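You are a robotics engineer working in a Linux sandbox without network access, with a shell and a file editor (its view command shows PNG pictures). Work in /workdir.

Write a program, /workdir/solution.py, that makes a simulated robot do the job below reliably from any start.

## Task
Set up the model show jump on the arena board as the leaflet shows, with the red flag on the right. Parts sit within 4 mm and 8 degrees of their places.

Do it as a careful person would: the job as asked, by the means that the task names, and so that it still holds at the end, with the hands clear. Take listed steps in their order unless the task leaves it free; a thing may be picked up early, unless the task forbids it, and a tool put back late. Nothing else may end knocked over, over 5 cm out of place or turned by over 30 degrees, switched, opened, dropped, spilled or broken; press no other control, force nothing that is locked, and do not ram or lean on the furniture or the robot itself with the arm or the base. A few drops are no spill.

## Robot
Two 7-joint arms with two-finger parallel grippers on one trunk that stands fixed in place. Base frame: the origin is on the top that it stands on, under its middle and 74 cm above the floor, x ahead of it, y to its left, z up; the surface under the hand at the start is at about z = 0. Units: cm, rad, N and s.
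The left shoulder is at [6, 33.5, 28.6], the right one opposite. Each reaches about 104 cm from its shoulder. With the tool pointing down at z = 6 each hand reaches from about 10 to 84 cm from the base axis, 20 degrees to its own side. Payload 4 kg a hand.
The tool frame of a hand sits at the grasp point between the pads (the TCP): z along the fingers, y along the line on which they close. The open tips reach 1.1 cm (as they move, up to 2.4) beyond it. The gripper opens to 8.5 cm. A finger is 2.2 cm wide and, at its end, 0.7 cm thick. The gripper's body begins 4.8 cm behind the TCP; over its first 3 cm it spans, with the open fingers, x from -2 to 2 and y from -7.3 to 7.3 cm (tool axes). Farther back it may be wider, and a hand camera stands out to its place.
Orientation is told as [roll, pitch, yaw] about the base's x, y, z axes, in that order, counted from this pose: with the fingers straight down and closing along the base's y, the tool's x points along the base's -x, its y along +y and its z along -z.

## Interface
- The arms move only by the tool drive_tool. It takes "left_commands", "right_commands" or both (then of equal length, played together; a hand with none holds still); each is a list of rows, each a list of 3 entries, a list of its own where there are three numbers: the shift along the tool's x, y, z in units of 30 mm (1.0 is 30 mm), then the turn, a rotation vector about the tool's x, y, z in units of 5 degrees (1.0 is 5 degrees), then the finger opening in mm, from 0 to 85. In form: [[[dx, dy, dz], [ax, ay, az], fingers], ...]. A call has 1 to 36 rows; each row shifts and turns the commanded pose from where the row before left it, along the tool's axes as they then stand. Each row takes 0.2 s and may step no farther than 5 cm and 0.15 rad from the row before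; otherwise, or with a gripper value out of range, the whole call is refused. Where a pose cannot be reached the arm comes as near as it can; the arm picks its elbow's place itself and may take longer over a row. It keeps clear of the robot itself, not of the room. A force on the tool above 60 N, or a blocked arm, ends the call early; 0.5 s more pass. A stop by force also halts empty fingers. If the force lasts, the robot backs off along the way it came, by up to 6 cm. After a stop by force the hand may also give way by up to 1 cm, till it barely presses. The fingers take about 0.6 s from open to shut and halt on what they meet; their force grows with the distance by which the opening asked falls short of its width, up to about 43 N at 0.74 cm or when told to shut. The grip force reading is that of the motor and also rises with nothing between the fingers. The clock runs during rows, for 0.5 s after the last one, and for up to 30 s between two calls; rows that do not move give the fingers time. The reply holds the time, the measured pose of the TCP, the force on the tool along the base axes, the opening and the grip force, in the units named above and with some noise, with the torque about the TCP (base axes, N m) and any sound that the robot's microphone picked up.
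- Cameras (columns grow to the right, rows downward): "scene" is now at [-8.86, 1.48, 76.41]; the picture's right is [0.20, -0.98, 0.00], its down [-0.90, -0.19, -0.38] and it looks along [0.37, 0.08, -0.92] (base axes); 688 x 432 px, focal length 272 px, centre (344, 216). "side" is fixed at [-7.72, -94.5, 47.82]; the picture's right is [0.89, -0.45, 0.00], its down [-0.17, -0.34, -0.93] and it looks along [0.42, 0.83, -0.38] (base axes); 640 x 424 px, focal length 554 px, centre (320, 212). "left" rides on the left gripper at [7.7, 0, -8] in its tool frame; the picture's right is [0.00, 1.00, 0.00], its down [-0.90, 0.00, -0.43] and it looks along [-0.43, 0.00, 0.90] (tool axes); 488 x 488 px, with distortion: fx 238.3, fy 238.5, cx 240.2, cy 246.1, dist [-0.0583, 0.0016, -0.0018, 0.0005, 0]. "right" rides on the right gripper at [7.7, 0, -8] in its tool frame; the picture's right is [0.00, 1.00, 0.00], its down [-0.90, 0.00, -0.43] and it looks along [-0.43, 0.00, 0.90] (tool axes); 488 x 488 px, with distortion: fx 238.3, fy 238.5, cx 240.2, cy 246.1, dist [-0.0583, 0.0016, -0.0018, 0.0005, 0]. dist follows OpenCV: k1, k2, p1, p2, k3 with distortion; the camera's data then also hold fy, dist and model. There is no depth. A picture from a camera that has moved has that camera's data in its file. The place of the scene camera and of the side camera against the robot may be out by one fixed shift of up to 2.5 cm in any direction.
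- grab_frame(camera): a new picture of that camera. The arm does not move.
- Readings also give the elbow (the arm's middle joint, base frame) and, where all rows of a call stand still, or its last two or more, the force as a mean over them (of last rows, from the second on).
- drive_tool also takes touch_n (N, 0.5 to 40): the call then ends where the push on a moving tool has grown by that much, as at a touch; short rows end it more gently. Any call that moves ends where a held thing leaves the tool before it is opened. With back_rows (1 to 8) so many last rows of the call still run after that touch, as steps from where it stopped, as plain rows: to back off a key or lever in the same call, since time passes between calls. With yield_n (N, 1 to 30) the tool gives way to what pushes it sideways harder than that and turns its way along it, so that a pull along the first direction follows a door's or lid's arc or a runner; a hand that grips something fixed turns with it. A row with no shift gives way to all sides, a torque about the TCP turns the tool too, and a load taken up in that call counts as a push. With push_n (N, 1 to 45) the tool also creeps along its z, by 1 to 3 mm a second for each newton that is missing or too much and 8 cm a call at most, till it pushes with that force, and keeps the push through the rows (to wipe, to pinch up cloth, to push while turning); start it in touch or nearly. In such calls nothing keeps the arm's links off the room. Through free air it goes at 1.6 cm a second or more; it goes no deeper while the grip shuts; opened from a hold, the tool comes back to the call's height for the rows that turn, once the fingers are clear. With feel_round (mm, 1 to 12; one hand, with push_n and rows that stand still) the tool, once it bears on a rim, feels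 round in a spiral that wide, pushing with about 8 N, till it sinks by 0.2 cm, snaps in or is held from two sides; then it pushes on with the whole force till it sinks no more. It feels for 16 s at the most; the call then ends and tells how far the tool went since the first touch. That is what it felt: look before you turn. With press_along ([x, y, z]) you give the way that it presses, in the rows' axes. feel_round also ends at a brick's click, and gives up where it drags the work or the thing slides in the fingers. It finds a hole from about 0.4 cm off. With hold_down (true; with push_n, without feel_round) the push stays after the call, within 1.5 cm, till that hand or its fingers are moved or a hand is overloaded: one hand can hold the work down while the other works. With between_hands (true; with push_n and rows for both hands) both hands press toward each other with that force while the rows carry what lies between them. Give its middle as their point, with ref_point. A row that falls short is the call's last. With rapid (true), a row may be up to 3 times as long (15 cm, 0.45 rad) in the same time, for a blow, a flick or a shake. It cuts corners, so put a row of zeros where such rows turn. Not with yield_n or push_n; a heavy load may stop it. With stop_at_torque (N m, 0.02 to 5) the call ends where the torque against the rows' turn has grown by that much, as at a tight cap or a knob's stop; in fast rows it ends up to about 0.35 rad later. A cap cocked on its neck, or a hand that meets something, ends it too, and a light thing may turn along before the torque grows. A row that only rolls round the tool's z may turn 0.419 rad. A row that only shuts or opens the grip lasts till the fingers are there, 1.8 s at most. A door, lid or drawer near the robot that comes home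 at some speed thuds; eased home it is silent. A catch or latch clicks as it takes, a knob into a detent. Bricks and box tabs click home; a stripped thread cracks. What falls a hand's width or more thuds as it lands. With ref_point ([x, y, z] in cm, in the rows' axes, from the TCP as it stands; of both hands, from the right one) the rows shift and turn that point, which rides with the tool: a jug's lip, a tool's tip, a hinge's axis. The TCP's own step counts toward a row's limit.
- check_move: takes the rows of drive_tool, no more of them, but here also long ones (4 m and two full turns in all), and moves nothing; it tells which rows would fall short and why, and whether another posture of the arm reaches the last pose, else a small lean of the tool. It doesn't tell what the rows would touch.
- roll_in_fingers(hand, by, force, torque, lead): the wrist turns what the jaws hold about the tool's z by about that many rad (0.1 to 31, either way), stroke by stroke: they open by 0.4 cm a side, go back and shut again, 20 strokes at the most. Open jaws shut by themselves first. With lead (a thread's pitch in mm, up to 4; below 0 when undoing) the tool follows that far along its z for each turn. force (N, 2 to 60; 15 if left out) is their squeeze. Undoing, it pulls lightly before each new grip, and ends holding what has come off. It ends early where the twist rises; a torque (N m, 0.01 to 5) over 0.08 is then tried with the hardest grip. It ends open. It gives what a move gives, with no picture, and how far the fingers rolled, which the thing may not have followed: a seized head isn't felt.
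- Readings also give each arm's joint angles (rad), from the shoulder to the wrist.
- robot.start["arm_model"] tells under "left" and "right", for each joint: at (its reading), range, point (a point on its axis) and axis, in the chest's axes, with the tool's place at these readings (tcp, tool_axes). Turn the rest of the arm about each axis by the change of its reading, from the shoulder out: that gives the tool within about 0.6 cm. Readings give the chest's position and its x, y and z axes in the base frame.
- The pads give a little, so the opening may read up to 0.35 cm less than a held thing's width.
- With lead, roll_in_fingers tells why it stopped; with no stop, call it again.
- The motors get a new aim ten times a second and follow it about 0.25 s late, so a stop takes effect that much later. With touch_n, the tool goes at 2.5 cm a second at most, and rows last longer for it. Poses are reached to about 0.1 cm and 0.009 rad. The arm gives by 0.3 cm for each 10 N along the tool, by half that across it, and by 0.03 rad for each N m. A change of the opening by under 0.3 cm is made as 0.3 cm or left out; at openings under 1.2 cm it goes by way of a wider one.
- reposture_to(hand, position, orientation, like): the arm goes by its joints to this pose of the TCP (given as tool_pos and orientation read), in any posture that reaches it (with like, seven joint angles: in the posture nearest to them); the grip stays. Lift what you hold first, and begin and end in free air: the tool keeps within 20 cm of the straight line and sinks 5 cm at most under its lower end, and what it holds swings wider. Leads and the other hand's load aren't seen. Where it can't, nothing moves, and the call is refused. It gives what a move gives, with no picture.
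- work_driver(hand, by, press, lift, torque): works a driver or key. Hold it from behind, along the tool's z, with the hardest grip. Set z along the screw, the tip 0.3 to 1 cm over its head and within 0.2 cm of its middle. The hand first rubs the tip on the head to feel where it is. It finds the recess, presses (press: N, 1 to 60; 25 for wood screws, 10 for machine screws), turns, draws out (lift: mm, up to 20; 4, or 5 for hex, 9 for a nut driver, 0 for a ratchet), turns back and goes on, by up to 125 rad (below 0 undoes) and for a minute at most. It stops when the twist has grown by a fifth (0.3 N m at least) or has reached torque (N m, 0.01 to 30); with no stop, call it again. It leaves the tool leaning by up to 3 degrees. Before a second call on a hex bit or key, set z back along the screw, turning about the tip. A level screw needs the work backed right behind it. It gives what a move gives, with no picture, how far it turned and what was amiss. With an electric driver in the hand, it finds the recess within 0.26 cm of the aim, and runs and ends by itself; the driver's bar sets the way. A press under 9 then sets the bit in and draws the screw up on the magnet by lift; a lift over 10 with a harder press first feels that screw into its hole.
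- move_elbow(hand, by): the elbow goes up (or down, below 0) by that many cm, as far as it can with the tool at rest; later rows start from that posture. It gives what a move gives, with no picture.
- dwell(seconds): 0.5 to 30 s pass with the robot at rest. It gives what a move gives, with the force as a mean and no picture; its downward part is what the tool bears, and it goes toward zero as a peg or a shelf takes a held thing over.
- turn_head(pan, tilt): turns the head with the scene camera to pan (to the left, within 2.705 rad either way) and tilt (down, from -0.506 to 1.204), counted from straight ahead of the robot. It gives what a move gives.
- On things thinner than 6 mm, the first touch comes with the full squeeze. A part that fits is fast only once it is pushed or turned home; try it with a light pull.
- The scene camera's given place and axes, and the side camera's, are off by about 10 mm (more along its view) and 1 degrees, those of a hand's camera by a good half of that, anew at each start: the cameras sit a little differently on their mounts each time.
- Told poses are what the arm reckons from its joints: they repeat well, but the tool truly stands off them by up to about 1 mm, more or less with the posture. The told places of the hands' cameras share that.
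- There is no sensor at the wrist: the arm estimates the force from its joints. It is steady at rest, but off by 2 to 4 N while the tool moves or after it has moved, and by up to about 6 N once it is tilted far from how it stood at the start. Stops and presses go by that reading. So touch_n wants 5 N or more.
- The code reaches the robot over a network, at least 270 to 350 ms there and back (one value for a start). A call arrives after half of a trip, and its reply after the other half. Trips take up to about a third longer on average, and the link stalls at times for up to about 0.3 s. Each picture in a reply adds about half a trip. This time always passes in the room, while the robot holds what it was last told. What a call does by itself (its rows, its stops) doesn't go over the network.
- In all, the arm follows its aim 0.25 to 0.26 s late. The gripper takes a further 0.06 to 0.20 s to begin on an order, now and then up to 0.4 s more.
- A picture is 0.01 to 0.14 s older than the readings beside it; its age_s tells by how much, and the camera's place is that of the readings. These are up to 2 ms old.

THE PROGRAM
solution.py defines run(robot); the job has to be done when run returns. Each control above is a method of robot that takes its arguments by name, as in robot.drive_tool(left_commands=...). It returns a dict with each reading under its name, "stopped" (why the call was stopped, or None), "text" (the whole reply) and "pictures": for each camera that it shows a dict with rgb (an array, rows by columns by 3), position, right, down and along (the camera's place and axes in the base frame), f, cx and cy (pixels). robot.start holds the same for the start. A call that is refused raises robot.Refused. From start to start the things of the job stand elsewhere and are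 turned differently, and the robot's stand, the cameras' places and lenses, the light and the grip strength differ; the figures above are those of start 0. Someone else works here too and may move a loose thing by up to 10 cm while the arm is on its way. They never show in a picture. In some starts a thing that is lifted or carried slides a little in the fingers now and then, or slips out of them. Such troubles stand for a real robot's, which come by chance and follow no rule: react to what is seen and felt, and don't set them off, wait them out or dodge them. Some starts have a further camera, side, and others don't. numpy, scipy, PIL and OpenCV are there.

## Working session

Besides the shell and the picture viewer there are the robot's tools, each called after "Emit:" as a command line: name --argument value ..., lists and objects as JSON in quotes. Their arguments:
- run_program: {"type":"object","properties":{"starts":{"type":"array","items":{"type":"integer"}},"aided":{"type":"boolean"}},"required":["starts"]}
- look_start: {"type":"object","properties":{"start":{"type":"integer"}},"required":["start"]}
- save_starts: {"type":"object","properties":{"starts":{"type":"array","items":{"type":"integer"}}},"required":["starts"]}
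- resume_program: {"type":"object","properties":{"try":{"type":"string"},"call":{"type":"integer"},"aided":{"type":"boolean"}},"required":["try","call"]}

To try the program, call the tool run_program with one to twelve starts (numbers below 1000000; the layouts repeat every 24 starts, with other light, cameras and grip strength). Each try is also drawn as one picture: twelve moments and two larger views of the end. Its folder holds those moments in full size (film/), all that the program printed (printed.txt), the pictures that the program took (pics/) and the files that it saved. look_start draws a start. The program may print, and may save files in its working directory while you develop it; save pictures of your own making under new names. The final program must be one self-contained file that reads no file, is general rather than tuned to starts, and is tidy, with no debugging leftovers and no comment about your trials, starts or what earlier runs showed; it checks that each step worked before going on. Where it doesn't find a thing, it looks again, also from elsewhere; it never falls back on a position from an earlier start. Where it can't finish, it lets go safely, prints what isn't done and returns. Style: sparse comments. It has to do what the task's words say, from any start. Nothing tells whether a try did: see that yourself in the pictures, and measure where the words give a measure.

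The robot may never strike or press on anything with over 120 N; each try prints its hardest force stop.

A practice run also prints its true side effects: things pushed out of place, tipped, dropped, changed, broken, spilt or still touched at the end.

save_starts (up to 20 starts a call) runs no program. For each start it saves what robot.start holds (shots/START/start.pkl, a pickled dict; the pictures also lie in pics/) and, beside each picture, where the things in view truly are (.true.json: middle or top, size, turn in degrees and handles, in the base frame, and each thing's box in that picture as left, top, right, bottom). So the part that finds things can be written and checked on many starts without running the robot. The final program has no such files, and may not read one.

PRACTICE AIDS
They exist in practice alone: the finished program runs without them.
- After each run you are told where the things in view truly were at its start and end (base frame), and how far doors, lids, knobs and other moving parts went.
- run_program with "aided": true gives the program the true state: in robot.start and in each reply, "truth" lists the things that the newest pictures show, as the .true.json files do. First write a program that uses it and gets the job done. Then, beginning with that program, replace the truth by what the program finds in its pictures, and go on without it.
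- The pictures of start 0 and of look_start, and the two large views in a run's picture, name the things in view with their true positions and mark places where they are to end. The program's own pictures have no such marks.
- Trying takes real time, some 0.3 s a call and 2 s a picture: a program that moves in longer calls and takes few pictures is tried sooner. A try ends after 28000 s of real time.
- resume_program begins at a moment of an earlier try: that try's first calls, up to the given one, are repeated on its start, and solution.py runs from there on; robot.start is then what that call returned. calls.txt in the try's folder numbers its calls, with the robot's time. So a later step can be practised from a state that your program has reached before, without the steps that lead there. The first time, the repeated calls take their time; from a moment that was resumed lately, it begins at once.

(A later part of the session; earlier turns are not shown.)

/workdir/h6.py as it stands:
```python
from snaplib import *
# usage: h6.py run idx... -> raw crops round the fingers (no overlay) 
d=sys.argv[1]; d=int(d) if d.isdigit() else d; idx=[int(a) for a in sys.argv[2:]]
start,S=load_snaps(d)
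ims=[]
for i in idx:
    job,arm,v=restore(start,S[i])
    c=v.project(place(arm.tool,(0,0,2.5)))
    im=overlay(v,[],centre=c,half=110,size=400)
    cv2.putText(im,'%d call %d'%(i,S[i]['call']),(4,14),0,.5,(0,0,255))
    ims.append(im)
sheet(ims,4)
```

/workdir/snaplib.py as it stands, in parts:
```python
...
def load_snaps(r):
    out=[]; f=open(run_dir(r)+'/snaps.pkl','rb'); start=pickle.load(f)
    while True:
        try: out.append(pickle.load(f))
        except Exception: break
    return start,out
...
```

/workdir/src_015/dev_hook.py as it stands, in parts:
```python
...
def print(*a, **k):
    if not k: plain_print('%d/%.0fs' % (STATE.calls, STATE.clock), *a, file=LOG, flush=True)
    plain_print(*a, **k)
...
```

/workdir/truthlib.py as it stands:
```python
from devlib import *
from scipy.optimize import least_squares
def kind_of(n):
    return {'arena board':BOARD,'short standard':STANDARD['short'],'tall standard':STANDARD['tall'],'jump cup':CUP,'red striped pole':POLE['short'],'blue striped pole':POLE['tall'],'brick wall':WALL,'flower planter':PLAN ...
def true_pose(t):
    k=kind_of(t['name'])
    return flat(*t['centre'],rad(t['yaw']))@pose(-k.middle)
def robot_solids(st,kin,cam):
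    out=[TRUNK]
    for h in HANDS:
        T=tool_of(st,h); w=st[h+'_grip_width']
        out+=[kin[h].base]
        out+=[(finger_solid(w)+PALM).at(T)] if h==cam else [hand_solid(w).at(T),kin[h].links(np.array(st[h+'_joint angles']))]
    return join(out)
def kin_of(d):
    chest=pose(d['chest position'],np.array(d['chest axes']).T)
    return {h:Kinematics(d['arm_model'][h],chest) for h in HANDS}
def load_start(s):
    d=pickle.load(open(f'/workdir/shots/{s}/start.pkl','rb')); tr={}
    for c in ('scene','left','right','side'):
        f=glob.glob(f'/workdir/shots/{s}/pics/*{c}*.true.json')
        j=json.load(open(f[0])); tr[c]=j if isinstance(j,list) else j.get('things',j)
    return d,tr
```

Emit:
run_program --starts '[1,9,13,14,18,19]' --aided true

```text
start 1: the program ran to its end; ended at 760 s after 313 calls; force stops 0; side effects: none; picture: runs/021_start1/film.png
truly, at the start (base frame, cm): arena board middle [30.4, 22.2, 0.9], turned -87.0 degrees; short standard middle [38.8, 56.9, 6.6], turned -83.0 degrees; jump cup middle [56.7, -3.9, 0.8], turned 115.0 degrees; short standard middle [40.1, 45.8, 6.6], turned -83.0 degrees; jump cup middle [30.4, -1.2, 0.8], turned 109.0 degrees; red striped pole middle [24.0, 58.2, 1.8], turned -86.0 degrees; tall standard middle [38.1, 62.5, 8.6], turned -83.0 degrees; jump cup middle [48.4, 4.5, 0.8], turned -67.0 degrees; tall standard middle [39.4, 51.3, 8.6], turned -83.0 degrees; jump cup middle [34.8, -27.4, 0.8], turned -36.0 degrees; blue striped pole middle [29.0, 58.5, 1.8], turned -86.0 degrees; brick wall middle [5.8, 14.6, 2.5], turned -88.0 degrees; flower planter middle [51.6, -17.8, 1.6], turned 49.0 degrees; white flag middle [44.4, -6.3, 3.0], turned 48.0 degrees;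 flower planter middle [36.7, -8.1, 1.6], turned -33.0 degrees; red flag middle [40.7, -17.6, 3.0], turned -104.0 degrees
truly, at the end (base frame, cm): arena board middle [30.3, 22.2, 0.9], turned -87.0 degrees; short standard middle [29.6, 35.7, 6.7], turned -87.0 degrees; jump cup middle [35.8, 34.9, 11.9], turned -87.0 degrees; short standard middle [31.0, 8.6, 6.7], turned 93.0 degrees; jump cup middle [31.0, 9.7, 8.9], turned 93.0 degrees; red striped pole middle [30.3, 22.2, 9.1], turned -87.0 degrees; tall standard middle [37.2, 9.0, 8.7], turned -87.0 degrees; jump cup middle [37.2, 10.1, 11.9], turned 93.0 degrees; tall standard middle [35.8, 36.0, 8.7], turned -87.0 degrees; jump cup middle [29.7, 34.6, 8.9], turned -87.0 degrees; blue striped pole middle [36.6, 22.5, 12.1], turned -87.0 degrees; brick wall middle [30.3, 22.1, 3.8], turned -87.0 degrees; flower planter middle [24.6, 26.9, 2.9], turned -87.0 degrees; white flag middle [35.8, 37.0, 18.4], turned 93.0 degrees; flower planter middle [25.1, 16.8, 2.9], turned 93.0 degrees; red flag middle [37.3, 8.0, 18.4], turned -86.0 degrees
The jump is set up.
sim 760 s, real 737 s, 104 pictures

start 9: the program ran to its end; ended at 761 s after 302 calls; force stops 0; side effects: none; picture: runs/021_start9/film.png
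truly, at the start (base frame, cm): arena board middle [25.0, -7.4, 0.9], turned -166.0 degrees; short standard middle [41.0, 28.1, 6.6], turned -97.0 degrees; jump cup middle [47.9, -23.2, 0.8], turned 147.0 degrees; short standard middle [39.7, 17.0, 6.6], turned -97.0 degrees; jump cup middle [26.3, -35.2, 0.8], turned 143.0 degrees; red striped pole middle [26.0, 27.6, 1.8], turned -108.0 degrees; tall standard middle [41.6, 33.7, 8.6], turned -97.0 degrees; jump cup middle [54.0, -48.5, 0.8], turned -47.0 degrees; tall standard middle [40.3, 22.6, 8.6], turned -97.0 degrees; jump cup middle [21.4, -43.0, 0.8], turned 32.0 degrees; blue striped pole middle [30.7, 26.0, 1.8], turned -108.0 degrees; brick wall middle [24.9, -52.9, 2.5], turned 8.0 degrees; flower planter middle [30.4, -25.5, 1.6], turned -129.0 degrees; white flag middle [44.6, -30.0, 3.0], turned 16.0 degrees; flower planter middle [34.3, -38.9, 1.6], turned -2.0 degrees; red flag middle [43.7, -44.2, 3.0], turned 121.0 degrees
truly, at the end (base frame, cm): arena board middle [25.1, -7.4, 0.9], turned -165.0 degrees; short standard middle [12.0, -10.9, 6.7], turned -165.0 degrees; jump cup middle [38.7, -10.1, 11.9], turned -165.0 degrees; short standard middle [38.1, -3.8, 6.7], turned -75.0 degrees; jump cup middle [13.0, -10.6, 8.9], turned 16.0 degrees; red striped pole middle [25.0, -7.3, 9.1], turned -165.0 degrees; tall standard middle [13.7, -16.9, 8.7], turned -75.0 degrees; jump cup middle [37.1, -4.1, 8.9], turned -165.0 degrees; tall standard middle [39.7, -9.8, 8.7], turned -75.0 degrees; jump cup middle [14.7, -16.6, 11.9], turned 15.0 degrees; blue striped pole middle [26.7, -13.3, 12.1], turned -165.0 degrees; brick wall middle [25.1, -7.4, 3.8], turned -165.0 degrees; flower planter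 middle [18.7, -3.3, 2.9], turned 15.0 degrees; white flag middle [40.7, -9.5, 18.4], turned 15.0 degrees; flower planter middle [28.5, -0.7, 2.9], turned 15.0 degrees; red flag middle [12.7, -17.1, 18.4], turned -165.0 degrees
The jump is set up.
sim 761 s, real 771 s, 107 pictures

start 13: the program ran to its end; ended at 814 s after 327 calls; force stops 0; side effects: none; picture: runs/021_start13/film.png
truly, at the start (base frame, cm): arena board middle [31.1, -22.4, 0.9], turned -80.0 degrees; short standard middle [36.4, 12.2, 6.6], turned -72.0 degrees; jump cup middle [12.8, -22.2, 0.8], turned 44.0 degrees; short standard middle [39.9, 1.6, 6.6], turned -72.0 degrees; jump cup middle [18.4, -67.7, 0.8], turned -125.0 degrees; red striped pole middle [13.4, 7.5, 1.8], turned -72.0 degrees; tall standard middle [34.6, 17.5, 8.6], turned -72.0 degrees; jump cup middle [6.0, -48.3, 0.8], turned -93.0 degrees; tall standard middle [38.1, 6.9, 8.6], turned -72.0 degrees; jump cup middle [29.3, -56.1, 0.8], turned -135.0 degrees; blue striped pole middle [18.2, 9.0, 1.8], turned -72.0 degrees; brick wall middle [17.5, -42.6, 2.5], turned 180.0 degrees; flower planter middle [6.2, -63.0, 1.6], turned 144.0 degrees; white flag middle [38.0, -45.4, 3.0], turned -64.0 degrees; flower planter middle [40.8, -63.4, 1.6], turned 74.0 degrees; red flag middle [32.3, -43.9, 3.0], turned 145.0 degrees
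truly, at the end (base frame, cm): arena board middle [31.1, -22.4, 0.9], turned -80.0 degrees; short standard middle [33.5, -35.7, 6.7], turned -80.0 degrees; jump cup middle [35.1, -9.1, 11.9], turned -80.0 degrees; short standard middle [28.8, -9.1, 6.7], turned -170.0 degrees; jump cup middle [33.3, -34.7, 8.9], turned 100.0 degrees; red striped pole middle [31.2, -22.4, 9.1], turned -80.0 degrees; tall standard middle [39.6, -34.6, 8.7], turned 100.0 degrees; jump cup middle [29.0, -10.2, 8.9], turned -80.0 degrees; tall standard middle [34.9, -8.1, 8.7], turned -80.0 degrees; jump cup middle [39.4, -33.6, 11.9], turned 100.0 degrees; blue striped pole middle [37.3, -21.3, 12.1], turned -80.0 degrees; brick wall middle [31.1, -22.4, 3.8], turned -80.0 degrees; flower planter middle [26.6, -28.2, 2.9], turned -80.0 degrees; white flag middle [34.8, -7.1, 18.4], turned 101.0 degrees; flower planter middle [24.9, -18.5, 2.9], turned -80.0 degrees; red flag middle [39.8, -35.6, 18.4], turned -80.0 degrees
The jump is set up.
sim 814 s, real 812 s, 108 pictures

start 14: the program ran to its end; ended at 958 s after 371 calls; force stops 0; side effects: none; picture: runs/021_start14/film.png
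truly, at the start (base frame, cm): arena board middle [28.9, 23.4, 0.9], turned 87.0 degrees; short standard middle [38.7, 59.8, 6.6], turned -89.0 degrees; jump cup middle [39.7, -6.7, 0.8], turned -91.0 degrees; short standard middle [38.9, 48.6, 6.6], turned -89.0 degrees; jump cup middle [40.2, -24.8, 0.8], turned -149.0 degrees; red striped pole middle [19.2, 55.0, 1.8], turned -86.0 degrees; tall standard middle [38.6, 65.4, 8.6], turned -89.0 degrees; jump cup middle [43.2, 11.4, 0.8], turned -161.0 degrees; tall standard middle [38.8, 54.2, 8.6], turned -89.0 degrees; jump cup middle [27.6, 0.2, 0.8], turned -116.0 degrees; blue striped pole middle [24.2, 55.3, 1.8], turned -86.0 degrees; brick wall middle [17.8, -8.4, 2.5], turned 18.0 degrees; flower planter middle [35.7, -0.2, 1.6], turned -172.0 degrees; white flag middle [43.9, -2.8, 3.0], turned -94.0 degrees; flower planter middle [7.0, 7.1, 1.6], turned 61.0 degrees; red flag middle [54.4, -2.9, 3.0], turned 118.0 degrees
truly, at the end (base frame, cm): arena board middle [29.0, 23.4, 0.9], turned 86.0 degrees; short standard middle [29.9, 36.9, 6.7], turned 176.0 degrees; jump cup middle [28.3, 11.0, 8.9], turned 86.0 degrees; short standard middle [28.2, 9.9, 6.7], turned 86.0 degrees; jump cup middle [23.6, 36.2, 11.9], turned -94.0 degrees; red striped pole middle [29.1, 23.4, 9.1], turned 87.0 degrees; tall standard middle [23.7, 37.2, 8.7], turned -4.0 degrees; jump cup middle [29.9, 35.8, 8.9], turned -94.0 degrees; tall standard middle [22.0, 10.3, 8.7], turned 176.0 degrees; jump cup middle [22.1, 11.3, 11.9], turned 86.0 degrees; blue striped pole middle [22.8, 23.9, 12.1], turned 86.0 degrees; brick wall middle [29.1, 23.4, 3.8], turned 86.0 degrees; flower planter middle [34.2, 18.0, 2.9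], turned -93.0 degrees; white flag middle [21.9, 9.3, 18.4], turned -93.0 degrees; flower planter middle [34.9, 28.0, 2.9], turned 86.0 degrees; red flag middle [23.8, 38.2, 18.4], turned 86.0 degrees
The jump is set up.
sim 958 s, real 911 s, 114 pictures

start 18: the program ran to its end; ended at 960 s after 359 calls; force stops 0; side effects: none; picture: runs/021_start18/film.png
truly, at the start (base frame, cm): arena board middle [28.9, 22.2, 0.9], turned -1.0 degrees; short standard middle [37.5, 49.9, 6.6], turned -91.0 degrees; jump cup middle [41.8, -28.0, 0.8], turned -115.0 degrees; short standard middle [37.3, 38.7, 6.6], turned -91.0 degrees; jump cup middle [20.4, -17.6, 0.8], turned -35.0 degrees; red striped pole middle [21.7, 50.7, 1.8], turned -99.0 degrees; tall standard middle [37.6, 55.5, 8.6], turned -91.0 degrees; jump cup middle [15.1, -3.5, 0.8], turned -102.0 degrees; tall standard middle [37.4, 44.3, 8.6], turned -91.0 degrees; jump cup middle [30.5, -27.0, 0.8], turned -45.0 degrees; blue striped pole middle [26.6, 49.9, 1.8], turned -99.0 degrees; brick wall middle [30.5, -2.9, 2.5], turned -119.0 degrees; flower planter middle [50.7, -19.8, 1.6], turned -88.0 degrees; white flag middle [44.9, -1.5, 3.0], turned -37.0 degrees; flower planter middle [45.7, 8.0, 1.6], turned 95.0 degrees; red flag middle [52.1, -11.3, 3.0], turned -60.0 degrees
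truly, at the end (base frame, cm): arena board middle [29.0, 22.2, 0.9], turned -1.0 degrees; short standard middle [15.5, 22.5, 6.7], turned -1.0 degrees; jump cup middle [16.5, 22.4, 8.9], turned -1.0 degrees; short standard middle [42.4, 21.9, 6.7], turned -91.0 degrees; jump cup middle [41.6, 28.1, 11.9], turned 179.0 degrees; red striped pole middle [29.0, 22.1, 9.1], turned 178.0 degrees; tall standard middle [15.6, 28.7, 8.7], turned -1.0 degrees; jump cup middle [41.4, 21.9, 8.9], turned 179.0 degrees; tall standard middle [42.6, 28.1, 8.7], turned 89.0 degrees; jump cup middle [16.7, 28.7, 11.9], turned -1.0 degrees; blue striped pole middle [29.1, 28.4, 12.1], turned 179.0 degrees; brick wall middle [28.9, 22.2, 3.8], turned 179.0 degrees; flower planter middle [23.9, 16.8, 2.9], turned -1.0 degrees; white flag middle [14.6, 28.7, 18.4], turned 179.0 degrees; flower planter middle [33.8, 16.6, 2.9], turned 179.0 degrees; red flag middle [43.6, 28.0, 18.4], turned -1.0 degrees
The jump is set up.
sim 960 s, real 968 s, 115 pictures

start 19: the program ran to its end; ended at 1286 s after 460 calls; force stops 0; side effects: none; picture: runs/021_start19/film.png
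truly, at the start (base frame, cm): arena board middle [25.2, 15.6, 0.9], turned 94.0 degrees; short standard middle [34.9, 49.9, 6.6], turned -75.0 degrees; jump cup middle [9.4, -13.3, 0.8], turned 130.0 degrees; short standard middle [37.8, 39.1, 6.6], turned -75.0 degrees; jump cup middle [42.9, 20.6, 0.8], turned 98.0 degrees; red striped pole middle [21.5, 53.6, 1.8], turned -88.0 degrees; tall standard middle [33.4, 55.3, 8.6], turned -75.0 degrees; jump cup middle [23.4, -29.8, 0.8], turned 142.0 degrees; tall standard middle [36.3, 44.5, 8.6], turned -75.0 degrees; jump cup middle [24.0, -7.4, 0.8], turned -158.0 degrees; blue striped pole middle [26.5, 53.8, 1.8], turned -88.0 degrees; brick wall middle [35.4, -17.7, 2.5], turned 36.0 degrees; flower planter middle [43.0, 4.3, 1.6], turned 78.0 degrees; white flag middle [35.4, -4.5, 3.0], turned -5.0 degrees; flower planter middle [3.2, 10.4, 1.6], turned 111.0 degrees; red flag middle [41.6, -4.4, 3.0], turned 124.0 degrees
truly, at the end (base frame, cm): arena board middle [24.9, 15.6, 0.9], turned 93.0 degrees; short standard middle [24.3, 29.1, 6.7], turned 3.0 degrees; jump cup middle [25.5, 3.2, 8.9], turned 93.0 degrees; short standard middle [25.5, 2.1, 6.7], turned 93.0 degrees; jump cup middle [24.4, 28.0, 8.9], turned -87.0 degrees; red striped pole middle [24.9, 15.5, 9.1], turned 93.0 degrees; tall standard middle [18.1, 28.8, 8.7], turned 3.0 degrees; jump cup middle [18.2, 27.7, 11.9], turned -87.0 degrees; tall standard middle [19.4, 1.8, 8.7], turned -177.0 degrees; jump cup middle [19.3, 2.9, 11.9], turned 93.0 degrees; blue striped pole middle [18.7, 15.3, 12.1], turned 93.0 degrees; brick wall middle [25.0, 15.6, 3.8], turned -87.0 degrees; flower planter middle [30.6, 10.8, 2.9], turned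 92.0 degrees; white flag middle [19.4, 0.8, 18.4], turned -87.0 degrees; flower planter middle [30.2, 20.8, 2.9], turned -87.0 degrees; red flag middle [18.1, 29.7, 18.4], turned 93.0 degrees
Trying again: the planter has slid too far in the fingers.
Trying again: the planter has slid too far in the fingers.
The jump is set up.
sim 1286 s, real 1224 s, 158 pictures
```

```bash
cd /workdir; ls runs/021_start19; python sm.py 021 | cut -c1-190 | awk '/^==/ || /FEEL|MOVED|SLOT|NOBOARD|!|Trying|looks|STAGE|\] \[/ || /low 0\.[0-4]/'
```

```text
calls.txt
film
film.png
log.txt
pics
printed.txt
snaps.pkl
solution.py
== 021_start1
38/126s wall r w2.2 t0> -0.1 looks10 g0.88/171 [0.06 0.09] | low 0.62 MOVED 0.85 0.9
55/161s planter r w6.0 t0> -0.4 g0.69/244 [0.38 0.05] [0.37 0.04] FEEL [0.05 0.19] | low 0.58 
83/231s planter r w6.0 t0> 0.3 g0.65/246 [-0.08 0.12] | low 0.69 MOVED 0.43 0.4
210/518s cup l w2.18 t0> 0.5 g0.50/234 [-0.00 0.16] | low 0.43 
== 021_start13
40/140s wall r w2.2 t24> 1.2 looks13 g0.70/241 [0.03 0.03] | low 0.67 
58/186s planter r w6.0 t12> 1.1 g0.69/233 [0.52 0.08] [0.03 0.12] | low 0.63 
79/231s planter r w6.0 t12> 1.3 g0.66/242 [0.42 0.16] [0.14 0.11] | low 0.61 
100/273s short standard r w1.4 t0> -0.5 g0.89/194 [0.21 0.05] | low 0.67 MOVED 0.33 0.3
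== 021_start14
65/208s wall l w2.2 t12> 0.4 looks15 g0.92/243 [0.07 0.01] | low 0.63 
82/244s planter l w6.0 t0> -0.5 g0.70/240 [0.43 0.01] [0.38 0.05] FEEL [-0.02 0.11] | low 0.73 
117/336s planter r w2.2 t24>STAGE 3.8 g0.77/243 | low 0.81 
== 021_start18
38/133s wall r w2.2 t0> -0.1 looks10 g0.90/167 [0.03 0.10] | low 0.74 
55/169s planter r w6.0 t0> -0.2 g0.55/238 [0.44 0.03] [0.39 0.07] FEEL [0.05 0.16] | low 0.69 
78/231s planter r w6.0 t0> 1.2 g0.70/238 [0.45 0.05] [0.45 0.04] FEEL [0.12 0.15] | low 0.76 
120/343s short standard l w1.4 t0>STAGE 2.1 | low 0.99 
246/682s cup r w4.29 t12>STAGE 3.8 g0.82/172 | low 0.84 
== 021_start19
61/261s wall l w2.2 t0> 0.2 looks22 g1.00/161 [0.09 0.05] | low 0.47 
79/303s planter l w6.0 t0> -0.1 g0.48/244 [0.98 0.06] [0.99 0.05] FEEL [0.70 0.14] [0.68 0.10] FEEL [0.55 0.11] [1.02 0.07] FEEL [0.47 0.20] | low 0.30 MOVED 0.79 18.5
    114/410s Trying again: the planter has slid too far in the fingers.
 SLOT('left planter', False | low 0.43 
127/455s planter r w6.0 t0> -0.1 g0.66/234 [0.43 0.11] [0.79 0.08] FEEL [0.36 0.13] [0.77 0.07] FEEL [0.35 0.12] [0.75 0.09] FEEL [0.38 0.10] [0.70 0.06] FEEL [0.34 0.08] [0.41 0.12] FEEL [0
    168/606s Trying again: the planter has slid too far in the fingers.
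 SLOT('left planter', False | low 0.64 
230/741s short standard l w1.4 t0> -0.3 [0.12 0.02] | low 0.97 MOVED 0.83 0.8
247/782s short standard l w1.4 t12> 0.3 [1.23 0.10] [0.13 0.07] | low 0.84 
== 021_start9
25/97s wall r w2.2 t0> 0.1 looks10 g0.98/176 [-0.18 0.04] | low 0.57 MOVED 0.86 1.1
42/136s planter r w6.0 t0> -0.3 g0.69/240 [0.42 0.04] [0.42 0.07] FEEL [0.05 0.18] | low 0.74 
67/211s planter l w6.0 t0> 0.1 g0.85/228 [0.47 0.05] [0.54 0.05] FEEL [0.01 0.28] | low 0.74 
```

```bash
cd /workdir && export OMP_NUM_THREADS=1 && awk -F/ '$1>=79 && $1<=230' runs/021_start19/log.txt | grep -v "observe\|PIC\|see_board\|travel\|set_fingers" | sed -E 's/ q \[[^]]*\]//; s/fit_in>//' | cut -c1-230 | head -90
```

```text
79/303s choose ('planter', '[42.91  4.21 -0.02] y77.5 t0.0', 'left', 'w', 6.0, '[42.91  4.21  2.66] y-12.5 t0.0', 'the left planter', 'cost -0.1') (0.2s)
80/306s     drive l <module>>take 3 [42.88  4.27 11.11] y-12.4 t0.1 err [-0.03  0.06 -0.05] 0.16 w 7.55 F [-1.7, 0.3, -1.8]  
81/311s     drive l take>move 19 [42.89  4.19  2.58] y-12.4 t0.1 err [-0.02 -0.02 -0.08] 0.16 w 7.55 F [0.4, -0.1, -0.2]  
83/313s grip fit 0.48 moved [-0.01 -0.01 -0.03] [ 0.  0. -0.]
83/313s likeness 244 (0.0s)
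84/316s     drive l <module>>take 8 [42.87  4.22  8.65] y-12.4 t0.3 err [-0.03  0.02  0.02] 0.20 w 6.0 F [-0.5, -0.4, -2.9]  
86/323s see_load ('score 0.65', 'moved', [0.02, -0.04, -0.04], [0.0, 0.2, -0.0]) (0.2s)
86/323s sight_slot ('[30.97 11.    3.91] y-176.2 t0.0', 'off', [-0.1, -0.02, 3.43]) (0.3s)
87/326s     drive l poise 5 [30.87 11.    5.62] y-176.3 t0.3 err [-0.1   0.    0.31] 0.33 w 6.0 F [0.2, 0.5, 0.0] TOUCH 
88/326s see_load ('score 0.36', 'moved', [-0.37, -0.03, 0.26], [-0.0, 18.3, 0.0]) (0.2s)
88/326s sight_slot ('[30.97 11.    3.9 ] y-176.3 t0.1', 'off', [-0.1, 0.01, 1.72]) (0.4s)
89/329s     drive l poise 3 [30.93 10.99  5.63] y-176.2 t0.0 err [-0.04 -0.01  0.33] 0.10 w 6.0 F [-0.8, 0.6, -0.3] TOUCH 
90/329s see_load ('score 0.40', 'moved', [-0.65, -0.07, 0.74], [0.0, 18.4, -0.0]) (0.2s)
90/329s sight_slot ('[29.28 10.95  4.27] y-176.3 t18.4', 'off', [0.64, -0.03, 0.99]) (0.3s)
91/333s     drive l poise 6 [29.39 10.95  5.65] y-176.5 t18.4 err [ 0.11 -0.   -0.02] 0.22 w 6.0 F [-0.4, 0.1, -2.3]  
92/333s see_load ('score 0.37', 'moved', [-0.02, 0.01, -0.01], [0.0, -0.0, 0.0]) (0.2s)
92/333s sight_slot ('[29.22 10.98  4.27] y-176.2 t18.5', 'off', [0.17, -0.05, 1.38]) (0.3s)
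93/336s     drive l lower 17 [29.25 10.96  5.28] y-176.4 t18.4 err [ 0.1  -0.04  1.65] 0.07 w 6.0 F [-0.8, -0.6, -1.2] TOUCH 
94/336s see_load ('score 0.33', 'moved', [-0.02, 0.0, -0.02], [0.0, 0.0, -0.0]) (0.2s)
94/336s sight_slot ('[29.23 11.02  4.3 ] y-176.1 t18.5', 'off', [0.01, -0.06, 0.98]) (0.3s)
94/336s standing_off above 0.98 beside 0.06 (0.0s)
95/338s     drive l poise 3 [29.24 10.98  5.71] y-176.1 t18.4 err [ 0.01 -0.04  0.01] 0.35 w 6.0 F [0.5, -2.1, -2.2]  
96/338s see_load ('score 0.34', 'moved', [-0.03, 0.02, -0.03], [0.0, 0.0, -0.0]) (0.2s)
96/338s sight_slot ('[29.24 11.03  4.29] y-176.1 t18.5', 'off', [-0.01, -0.06, 1.41]) (0.3s)
97/341s     drive l lower 17 [29.25 11.03  5.27] y-176.0 t18.3 err [ 0.01 -0.04  1.6 ] 0.25 w 6.0 F [0.0, -1.7, -0.7] TOUCH 
98/341s see_load ('score 0.35', 'moved', [-0.03, -0.01, -0.03], [0.0, 0.1, -0.0]) (0.2s)
98/341s sight_slot ('[29.25 11.06  4.29] y-176.0 t18.5', 'off', [-0.01, -0.05, 0.97]) (0.3s)
98/341s standing_off above 0.99 beside 0.05 (0.0s)
99/359s     drive l <module>>fit_in 4 [29.29 11.02  4.95] y-175.1 t18.9 err [ 0.04 -0.01 -0.32] 1.01 w 6.0 F [-1.8, 1.0, 5.4]  left joints allow a turn about the tool's z of: [2.443, -3.491] | the left tool went since the first to
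100/359s see_load ('score 0.34', 'moved', [0.02, -0.08, 0.03], [-0.0, 0.2, 0.0]) (0.2s)
100/359s sight_slot ('[29.26 11.15  4.28] y-175.8 t18.5', 'off', [0.05, -0.13, 0.68]) (0.3s)
100/359s standing_off above 0.70 beside 0.14 (0.0s)
101/362s     drive l poise 4 [29.32 11.04  5.43] y-175.2 t18.3 err [ 0.06 -0.11 -0.25] 0.75 w 6.0 F [-0.3, 0.2, -1.8]  
102/362s see_load ('score 0.37', 'moved', [-0.34, -0.04, -0.1], [-0.0, 6.8, 0.0]) (0.2s)
102/362s sight_slot ('[29.26 11.15  4.29] y-175.8 t18.5', 'off', [0.05, -0.09, 1.13]) (0.3s)
103/365s     drive l lower 15 [29.25 11.06  4.94] y-175.9 t18.4 err [-0.01 -0.05  1.3 ] 0.40 w 6.0 F [-0.6, -0.4, -0.8] TOUCH 
104/365s see_load ('score 0.30', 'moved', [0.03, -0.07, 0.03], [0.0, 0.2, 0.0]) (0.2s)
104/365s sight_slot ('[29.25 11.14  4.28] y-175.8 t18.5', 'off', [-0.01, -0.1, 0.66]) (0.3s)
104/365s standing_off above 0.68 beside 0.10 (0.0s)
105/384s     drive l <module>>fit_in 4 [29.21 11.09  4.81] y-176.7 t18.9 err [-0.04  0.03 -0.13] 0.96 w 6.0 F [-1.0, -1.7, 5.8]  left joints allow a turn about the tool's z of: [2.443, -3.491] | the left tool went since the first 
106/384s see_load ('score 0.39', 'moved', [0.02, -0.03, 0.01], [0.1, 0.1, -0.0]) (0.2s)
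106/384s sight_slot ('[29.28 11.15  4.29] y-175.8 t18.6', 'off', [-0.06, -0.09, 0.53]) (0.3s)
106/384s standing_off above 0.55 beside 0.11 (0.0s)
107/386s     drive l poise 4 [29.13 11.26  5.4 ] y-175.7 t18.4 err [-0.15  0.11 -0.29] 0.37 w 6.0 F [-1.4, -0.8, -0.8]  
108/386s see_load ('score 0.36', 'moved', [-0.15, -0.12, -0.06], [-0.0, 13.8, 0.0]) (0.2s)
108/386s sight_slot ('[29.3  11.25  4.28] y-175.6 t18.5', 'off', [-0.18, 0.03, 1.11]) (0.3s)
109/389s     drive l lower 15 [29.33 11.3   5.28] y-175.7 t18.4 err [-0.01  0.02  1.67] 0.11 w 6.0 F [-1.6, 0.2, 0.2] TOUCH 
110/389s see_load ('score 0.37', 'moved', [-0.79, 0.06, 0.3], [-0.0, 7.0, -0.0]) (0.2s)
110/389s sight_slot ('[29.3  11.26  4.28] y-175.7 t18.5', 'off', [0.02, 0.07, 0.99]) (0.3s)
110/389s standing_off above 1.02 beside 0.07 (0.0s)
111/407s     drive l <module>>fit_in 4 [29.11 10.92  4.68] y-175.9 t19.0 err [-0.22 -0.38 -0.6 ] 1.35 w 6.0 F [2.2, -2.2, 6.0]  left joints allow a turn about the tool's z of: [2.618, -3.491] | the left tool went since the first t
112/407s see_load ('score 0.44', 'moved', [0.02, 0.02, 0.02], [0.0, -0.0, -0.0]) (0.1s)
112/407s sight_slot ('[29.18 11.08  4.27] y-176.2 t18.6', 'off', [-0.05, -0.19, 0.42]) (0.2s)
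112/407s standing_off above 0.47 beside 0.20 (0.0s)
113/410s     drive l poise 5 [28.98 11.18  5.44] y-176.1 t18.1 err [-0.2   0.1  -0.23] 0.48 w 6.0 F [-0.5, -0.8, -2.1]  
114/410s see_load ('score 0.53', 'moved', [0.3, -0.03, -0.55], [-0.0, 18.5, 0.0]) (0.2s)
114/410s sight_slot ('[28.92 11.12  3.34] y-176.3 t37.0', 'off', [-0.69, 0.01, 1.58]) (0.3s)
114/410s Trying again: the planter has slid too far in the fingers.
116/418s see_load ('score 0.43', 'moved', [0.0, -0.02, -0.03], [0.0, -0.1, -0.0]) (0.2s)
117/423s     drive l put_down>lower 20 [-7.28 15.41  2.87] y134.7 t36.9 err [-0.05 -0.05  1.14] 0.16 w 6.0 F [-0.9, -1.7, 0.0] TOUCH 
118/424s     drive l let_go>move 1 [-7.28 15.41  2.87] y134.7 t36.9 err [ 0.    0.   -0.05] 0.11 w 6.0 F [-0.9, -1.8, -0.1]  
120/428s     drive l put_down>let_go 7 [-10.94  19.05   9.71] y134.6 t36.8 err [-0.03  0.05  0.01] 0.12 w 6.8 F [0.4, -0.2, -0.7]  
123/436s see_slot ('the left planter', False) (0.1s)
123/436s see_slot ('the wall', True) (0.0s)
123/436s choose ('planter', '[-6.71 14.94  0.42] y-134.3 t0.0', 'right', 'w', 6.0, '[-6.71 14.94  3.1 ] y135.7 t0.0', 'the left planter', 'cost 1.2') (0.3s)
127/455s choose ('planter', '[-6.53 14.72  0.38] y-134.2 t0.0', 'right', 'w', 6.0, '[-6.53 14.72  3.06] y135.8 t0.0', 'the left planter', 'cost -0.1') (0.2s)
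128/458s     drive r <module>>take 3 [-6.55 14.65 11.57] y136.0 t0.0 err [-0.02 -0.07  0.01] 0.23 w 7.53 F [-0.1, -0.5, -0.3]  
129/463s     drive r take>move 19 [-6.57 14.61  3.01] y136.0 t0.0 err [-0.04 -0.11 -0.05] 0.23 w 7.53 F [-1.2, 0.5, -0.6]  
131/465s grip fit 0.66 moved [-0.03  0.    0.03] [ 0.  -0.6 -0. ]
131/465s likeness 234 (0.0s)
132/469s     drive r <module>>take 8 [-6.63 14.63  9.03] y135.9 t0.1 err [-0.07 -0.03 -0.01] 0.11 w 6.0 F [0.1, -1.9, -0.2]  
134/475s see_load ('score 0.71', 'moved', [-0.13, 0.05, -0.05], [0.0, -0.5, -0.0]) (0.2s)
134/475s sight_slot ('[30.93 11.25  3.93] y3.6 t1.1', 'off', [-0.14, -0.17, 3.43]) (0.4s)
135/478s     drive r poise 5 [30.97 11.29  5.35] y3.6 t0.9 err [0.04 0.04 0.02] 0.21 w 6.0 F [0.6, 0.2, -0.4]  
136/478s see_load ('score 0.65', 'moved', [0.04, -0.02, 0.04], [-0.0, 0.1, -0.0]) (0.2s)
136/478s sight_slot ('[30.93 11.2   4.05] y3.5 t1.1', 'off', [0.03, 0.09, 1.3]) (0.3s)
137/482s     drive r lower 16 [31.01 11.21  4.38] y3.6 t1.0 err [0.1  0.04 0.95] 0.14 w 6.0 F [0.6, -1.0, -0.5] TOUCH 
138/482s see_load ('score 0.55', 'moved', [-0.03, 0.03, -0.01], [-0.1, -0.1, 0.1]) (0.2s)
138/482s sight_slot ('[30.92 11.29  3.95] y3.8 t1.2', 'off', [0.08, -0.08, 0.43]) (0.3s)
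138/482s standing_off above 0.43 beside 0.11 (0.0s)
139/485s     drive r poise 4 [30.87 11.28  5.36] y3.6 t0.9 err [-0.05 -0.01  0.01] 0.31 w 6.0 F [-1.1, -2.0, 1.0]  
140/485s see_load ('score 0.64', 'moved', [0.02, -0.05, 0.02], [0.1, 0.3, -0.1]) (0.2s)
140/485s sight_slot ('[30.86 11.22  4.05] y3.5 t0.8', 'off', [0.02, 0.07, 1.31]) (0.3s)
141/488s     drive r lower 16 [30.94 11.22  4.73] y3.9 t1.2 err [0.05 0.01 1.29] 0.21 w 6.0 F [0.8, -0.3, 1.0] TOUCH 
142/488s see_load ('score 0.62', 'moved', [-0.02, -0.01, 0.01], [-0.1, -0.3, 0.1]) (0.2s)
142/488s sight_slot ('[30.86 11.23  3.95] y3.4 t1.2', 'off', [0.08, -0.01, 0.78]) (0.4s)
142/488s standing_off above 0.79 beside 0.08 (0.0s)
143/507s     drive r <module>>fit_in 4 [30.92 11.21  4.28] y4.7 t1.1 err [-0.02 -0.01 -0.45] 0.92 w 6.0 F [-2.4, 0.9, 6.3]  right joints allow a turn about the tool's z of: [2.967, -4.887] | the right tool went since the first tou
144/507s see_load ('score 0.56', 'moved', [0.01, -0.0, -0.05], [-0.1, -0.1, 0.0]) (0.2s)
144/507s sight_slot ('[30.79 11.25  3.92] y3.4 t1.2', 'off', [0.13, -0.04, 0.36]) (0.3s)
```

```bash
cd /workdir && export OMP_NUM_THREADS=1 && grep "PIC" runs/021_start19/log.txt | awk -F/ '$1>=79 && $1<=232' | awk '{printf "%s:%s ", $1,$3}'; echo; python - <<'E'
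from snaplib import *
start,S=load_snaps('runs/021_start19')
for i,sn in enumerate(S):
    if 83<=sn['call']<=230:
        print(i,sn['call'],[(t['centre'],t.get('yaw'),t.get('tilt')) for t in sn['truth'] or [] if 'planter' in t['name'] or 'board' in t['name']])
E
```

```text
79/303s:28 83/313s:29 86/323s:30 88/326s:31 90/329s:32 92/333s:33 94/336s:34 96/338s:35 98/341s:36 100/359s:37 102/362s:38 104/365s:39 106/384s:40 108/386s:41 110/389s:42 112/407s:43 114/410s:44 116/418s:45 121/428s:46 123/436s:47 127/455s:48 131/465s:49 134/475s:50 136/478s:51 138/482s:52 140/485s:53 142/488s:54 144/507s:55 146/510s:56 148/513s:57 150/531s:58 152/534s:59 154/538s:60 156/556s:61 158/559s:62 160/562s:63 162/581s:64 164/584s:65 166/588s:66 168/606s:67 173/616s:68 178/626s:69 185/645s:70 188/651s:71 192/660s:72 195/668s:73 197/671s:74 199/676s:75 203/682s:76 205/685s:77 209/694s:78 212/705s:79 214/708s:80 216/713s:81 220/719s:82 230/741s:83 
29 83 [([25.2, 15.6, 0.9], 94.0, 0), ([43.1, 4.2, 1.6], 78.0, 0), ([3.2, 10.4, 1.6], 111.0, 0)]
30 86 [([25.2, 15.6, 0.9], 94.0, 0), ([30.7, 11.0, 6.3], -86.0, 0), ([3.2, 10.4, 1.6], 111.0, 0)]
31 88 [([25.2, 15.6, 0.9], 94.0, 0), ([31.9, 11.1, 3.0], -86.0, 58), ([3.2, 10.4, 1.6], 111.0, 0)]
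32 90 [([25.2, 15.6, 0.9], 94.0, 0), ([32.0, 11.1, 3.0], -86.0, 58), ([3.2, 10.4, 1.6], 111.0, 0)]
33 92 [([25.2, 15.7, 0.9], 94.0, 0), ([31.2, 11.1, 3.5], -86.0, 40), ([3.2, 10.4, 1.6], 111.0, 0)]
34 94 [([25.2, 15.7, 0.9], 94.0, 0), ([31.1, 11.1, 3.1], -86.0, 40), ([3.2, 10.4, 1.6], 111.0, 0)]
35 96 [([25.2, 15.7, 0.9], 94.0, 0), ([31.0, 11.1, 3.5], -86.0, 40), ([3.2, 10.4, 1.6], 111.0, 0)]
36 98 [([25.2, 15.7, 0.9], 94.0, 0), ([31.0, 11.2, 3.1], -86.0, 40), ([3.2, 10.4, 1.6], 111.0, 0)]
37 100 [([25.2, 15.8, 0.9], 94.0, 0), ([31.0, 11.2, 3.1], -85.0, 41), ([3.2, 10.4, 1.6], 111.0, 0)]
38 102 [([25.2, 15.8, 0.9], 94.0, 0), ([31.0, 11.2, 3.6], -85.0, 42), ([3.2, 10.4, 1.6], 111.0, 0)]
39 104 [([25.2, 15.8, 0.9], 94.0, 0), ([31.0, 11.2, 3.1], -86.0, 42), ([3.2, 10.4, 1.6], 111.0, 0)]
40 106 [([25.2, 15.8, 0.9], 94.0, 0), ([30.9, 11.2, 3.1], -87.0, 44), ([3.2, 10.4, 1.6], 111.0, 0)]
41 108 [([25.2, 15.9, 0.9], 94.0, 0), ([30.8, 11.4, 3.6], -85.0, 45), ([3.2, 10.4, 1.6], 111.0, 0)]
42 110 [([25.2, 15.9, 0.9], 94.0, 0), ([31.0, 11.5, 3.5], -85.0, 45), ([3.2, 10.4, 1.6], 111.0, 0)]
43 112 [([25.2, 15.8, 0.9], 94.0, 0), ([30.8, 11.1, 3.1], -86.0, 44), ([3.2, 10.4, 1.6], 111.0, 0)]
44 114 [([25.1, 15.8, 0.9], 94.0, 0), ([30.6, 11.4, 3.7], -86.0, 45), ([3.2, 10.4, 1.6], 111.0, 0)]
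45 116 [([25.1, 15.8, 0.9], 94.0, 0), ([-5.7, 14.2, 5.2], -134.0, 26), ([3.2, 10.4, 1.6], 111.0, 0)]
46 121 [([25.1, 15.8, 0.9], 94.0, 0), ([-6.4, 14.5, 1.6], -134.0, 0), ([3.2, 10.4, 1.6], 111.0, 0)]
47 123 [([25.1, 15.8, 0.9], 94.0, 0), ([-6.4, 14.5, 1.6], -134.0, 0), ([3.2, 10.4, 1.6], 111.0, 0)]
48 127 [([25.1, 15.8, 0.9], 94.0, 0), ([-6.4, 14.5, 1.6], -134.0, 0), ([3.2, 10.4, 1.6], 111.0, 0)]
49 131 [([25.1, 15.8, 0.9], 94.0, 0), ([-6.5, 14.4, 1.6], -134.0, 0), ([3.2, 10.4, 1.6], 111.0, 0)]
50 134 [([25.1, 15.8, 0.9], 94.0, 0), ([30.7, 11.0, 5.9], 94.0, 0), ([3.2, 10.4, 1.6], 111.0, 0)]
51 136 [([25.1, 15.8, 0.9], 94.0, 0), ([30.8, 11.2, 3.8], 94.0, 1), ([3.2, 10.4, 1.6], 111.0, 0)]
52 138 [([25.1, 15.8, 0.9], 94.0, 0), ([30.9, 11.1, 2.9], 94.0, 1), ([3.2, 10.4, 1.6], 111.0, 0)]
53 140 [([25.1, 15.8, 0.9], 93.0, 0), ([30.7, 11.2, 3.8], 94.0, 1), ([3.2, 10.4, 1.6], 111.0, 0)]
54 142 [([25.1, 15.8, 0.9], 93.0, 0), ([30.8, 11.1, 3.2], 94.0, 1), ([3.2, 10.4, 1.6], 111.0, 0)]
55 144 [([25.0, 15.8, 0.9], 93.0, 0), ([30.8, 11.1, 2.9], 94.0, 0), ([3.2, 10.4, 1.6], 111.0, 0)]
56 146 [([25.1, 15.6, 0.9], 93.0, 0), ([30.9, 10.9, 3.5], 92.0, 0), ([3.2, 10.4, 1.6], 111.0, 0)]
57 148 [([25.1, 15.6, 0.9], 93.0, 0), ([30.8, 11.0, 3.2], 93.0, 0), ([3.2, 10.4, 1.6], 111.0, 0)]
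58 150 [([25.0, 15.6, 0.9], 93.0, 0), ([30.8, 10.9, 2.9], 93.0, 0), ([3.2, 10.4, 1.6], 111.0, 0)]
59 152 [([25.0, 15.5, 0.9], 93.0, 0), ([30.7, 10.7, 3.6], 93.0, 0), ([3.2, 10.4, 1.6], 111.0, 0)]
60 154 [([25.0, 15.5, 0.9], 93.0, 0), ([30.7, 10.9, 3.3], 93.0, 0), ([3.2, 10.4, 1.6], 111.0, 0)]
61 156 [([25.0, 15.5, 0.9], 93.0, 0), ([30.8, 10.9, 2.9], 93.0, 0), ([3.2, 10.4, 1.6], 111.0, 0)]
62 158 [([25.0, 15.5, 0.9], 93.0, 0), ([30.8, 10.9, 3.7], 93.0, 1), ([3.2, 10.4, 1.6], 111.0, 0)]
63 160 [([25.0, 15.5, 0.9], 93.0, 0), ([30.7, 10.9, 3.2], 93.0, 1), ([3.2, 10.4, 1.6], 111.0, 0)]
64 162 [([25.0, 15.6, 0.9], 93.0, 0), ([30.7, 10.9, 2.9], 92.0, 0), ([3.2, 10.4, 1.6], 111.0, 0)]
65 164 [([25.0, 15.6, 0.9], 93.0, 0), ([30.6, 10.9, 3.5], 93.0, 0), ([3.2, 10.4, 1.6], 111.0, 0)]
66 166 [([25.0, 15.6, 0.9], 93.0, 0), ([30.7, 10.9, 2.9], 93.0, 0), ([3.2, 10.4, 1.6], 111.0, 0)]
67 168 [([24.9, 15.6, 0.9], 93.0, 0), ([30.7, 10.9, 2.9], 94.0, 0), ([3.2, 10.4, 1.6], 111.0, 0)]
68 173 [([24.9, 15.6, 0.9], 93.0, 0), ([-6.0, 14.0, 5.2], 90.0, 0), ([3.2, 10.4, 1.6], 111.0, 0)]
69 178 [([24.9, 15.6, 0.9], 93.0, 0), ([-6.0, 13.9, 1.6], 90.0, 0), ([3.2, 10.4, 1.6], 111.0, 0)]
70 185 [([24.9, 15.6, 0.9], 93.0, 0), ([-6.0, 13.9, 1.6], 90.0, 0), ([3.2, 10.4, 1.6], 111.0, 0)]
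71 188 [([24.9, 15.6, 0.9], 93.0, 0), ([-6.0, 13.9, 1.6], 90.0, 0), ([3.2, 10.4, 1.6], 111.0, 0)]
72 192 [([24.9, 15.6, 0.9], 93.0, 0), ([-6.0, 13.9, 1.6], 90.0, 0), ([3.2, 10.4, 1.6], 111.0, 0)]
73 195 [([24.9, 15.6, 0.9], 93.0, 0), ([30.5, 10.8, 6.4], 92.0, 0), ([3.2, 10.4, 1.6], 111.0, 0)]
74 197 [([24.9, 15.6, 0.9], 93.0, 0), ([30.5, 10.9, 4.2], 92.0, 0), ([3.2, 10.4, 1.6], 111.0, 0)]
75 199 [([24.9, 15.6, 0.9], 93.0, 0), ([30.6, 10.8, 2.9], 92.0, 0), ([3.2, 10.4, 1.6], 111.0, 0)]
76 203 [([24.9, 15.6, 0.9], 93.0, 0), ([30.6, 10.8, 2.9], 92.0, 0), ([3.2, 10.4, 1.6], 111.0, 0)]
77 205 [([24.9, 15.6, 0.9], 93.0, 0), ([30.6, 10.8, 2.9], 92.0, 0), ([3.2, 10.4, 1.6], 111.0, 0)]
78 209 [([24.9, 15.6, 0.9], 93.0, 0), ([30.6, 10.8, 2.9], 92.0, 0), ([3.2, 10.5, 1.6], 111.0, 0)]
79 212 [([24.9, 15.6, 0.9], 93.0, 0), ([30.6, 10.8, 2.9], 92.0, 0), ([30.2, 20.8, 6.3], -88.0, 0)]
80 214 [([24.9, 15.6, 0.9], 93.0, 0), ([30.6, 10.8, 2.9], 92.0, 0), ([30.3, 20.7, 4.1], -88.0, 0)]
81 216 [([24.9, 15.6, 0.9], 93.0, 0), ([30.6, 10.8, 2.9], 92.0, 0), ([30.2, 20.8, 2.9], -88.0, 0)]
82 220 [([24.9, 15.6, 0.9], 93.0, 0), ([30.6, 10.8, 2.9], 92.0, 0), ([30.2, 20.8, 2.9], -87.0, 0)]
83 230 [([24.9, 15.6, 0.9], 93.0, 0), ([30.6, 10.8, 2.9], 92.0, 0), ([30.2, 20.8, 2.9], -87.0, 0)]
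```

```bash
cd /workdir && export OMP_NUM_THREADS=1 && sed -n '/^def sweep/,/^def /p' src/30_fit.py; cat h7.py | head -30; python h6.py runs/021_start19 29 30 31 32 33 37 43 44
```

```text
def sweep(view, shape, T, blocks, pivot, shifts, axis, most):
    """T after the shift and the turn, in a pivot's frame, that lay most of a shape's edges on the picture's."""
    points, _, normal = shown_edges(view, shape, inv(view.T) @ T, blocks.at(inv(view.T)))
    if not len(points):
        return T
    points, contrast = place(inv(pivot) @ T, points), view.contrast()
    products = np.column_stack([normal[:, 0] ** 2, 2 * normal.prod(1), normal[:, 1] ** 2])
    step = 0.12 / max(np.linalg.norm(np.cross(points, axis), axis=1).max(), 3)
    options = []
    for turn in step * np.arange(-int(most / step), int(most / step) + 1):
        uv = view.pixels(place(inv(view.T) @ pivot, shifts[:, None] + points @ spin(axis * turn).T).astype('f'))
        far = np.linalg.norm(shifts, axis=1) + 5 * abs(turn)
        merits = (view.sample(contrast, uv) * products).sum(2).mean(1) - 0.03 * far - 0.04 * np.minimum(far / 0.3, 1)
        options.append((merits.max(), pose(shifts[merits.argmax()], spin(axis * turn))))
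    return pivot @ max(options, key=lambda option: option[0])[1] @ inv(pivot) @ T


def fit_edges(sights, poses, sigma, reaches):
from snaplib import *
d=sys.argv[1]; d=int(d) if d.isdigit() else d; i0=int(sys.argv[2]); idx=[int(a) for a in sys.argv[3:]]
start,S=load_snaps(d)
job,arm,v=restore(start,S[i0]); hold=S[i0+1]['arms'][arm.name]['hold']; k=KINDS[S[i0+1]['arms'][arm.name]['load']]
L=likeness(v,k,arm.tool@hold,gripper(arm))
c=v.project(place(arm.tool,(0,0,1.5)))
ims=[overlay(v,[(L,arm.tool@hold,(0,255,255))],centre=c,half=110,size=500),overlay(v,[(k.shape,arm.tool@hold,(0,255,255))],centre=c,half=110,size=500,blocks=gripper(arm))]
for i in idx:
    job,arm,v=restore(start,S[i]); arm.hold=hold; arm.load.likeness=L
    blocks=gripper(arm)+job.world.things()
    h,s=see_load(v,arm,job.world.things()); h0,s0=fit_hold(v,arm,hold,[L,k.shape],blocks)
    print(i,'sweep %.2f'%s,(h-hold)[:3,3].round(2),np.degrees(rotvec(h[:3,:3]@hold[:3,:3].T)).round(1),'stay %.2f'%s0,(h0-hold)[:3,3].round(2),np.degrees(rotvec(h0[:3,:3]@hold[:3,:3].T)).round(1))
    ims.append(overlay(v,[(L,arm.tool@h,(0,255,255))],centre=c,half=110,size=500))
sheet(ims[:3],3)
```

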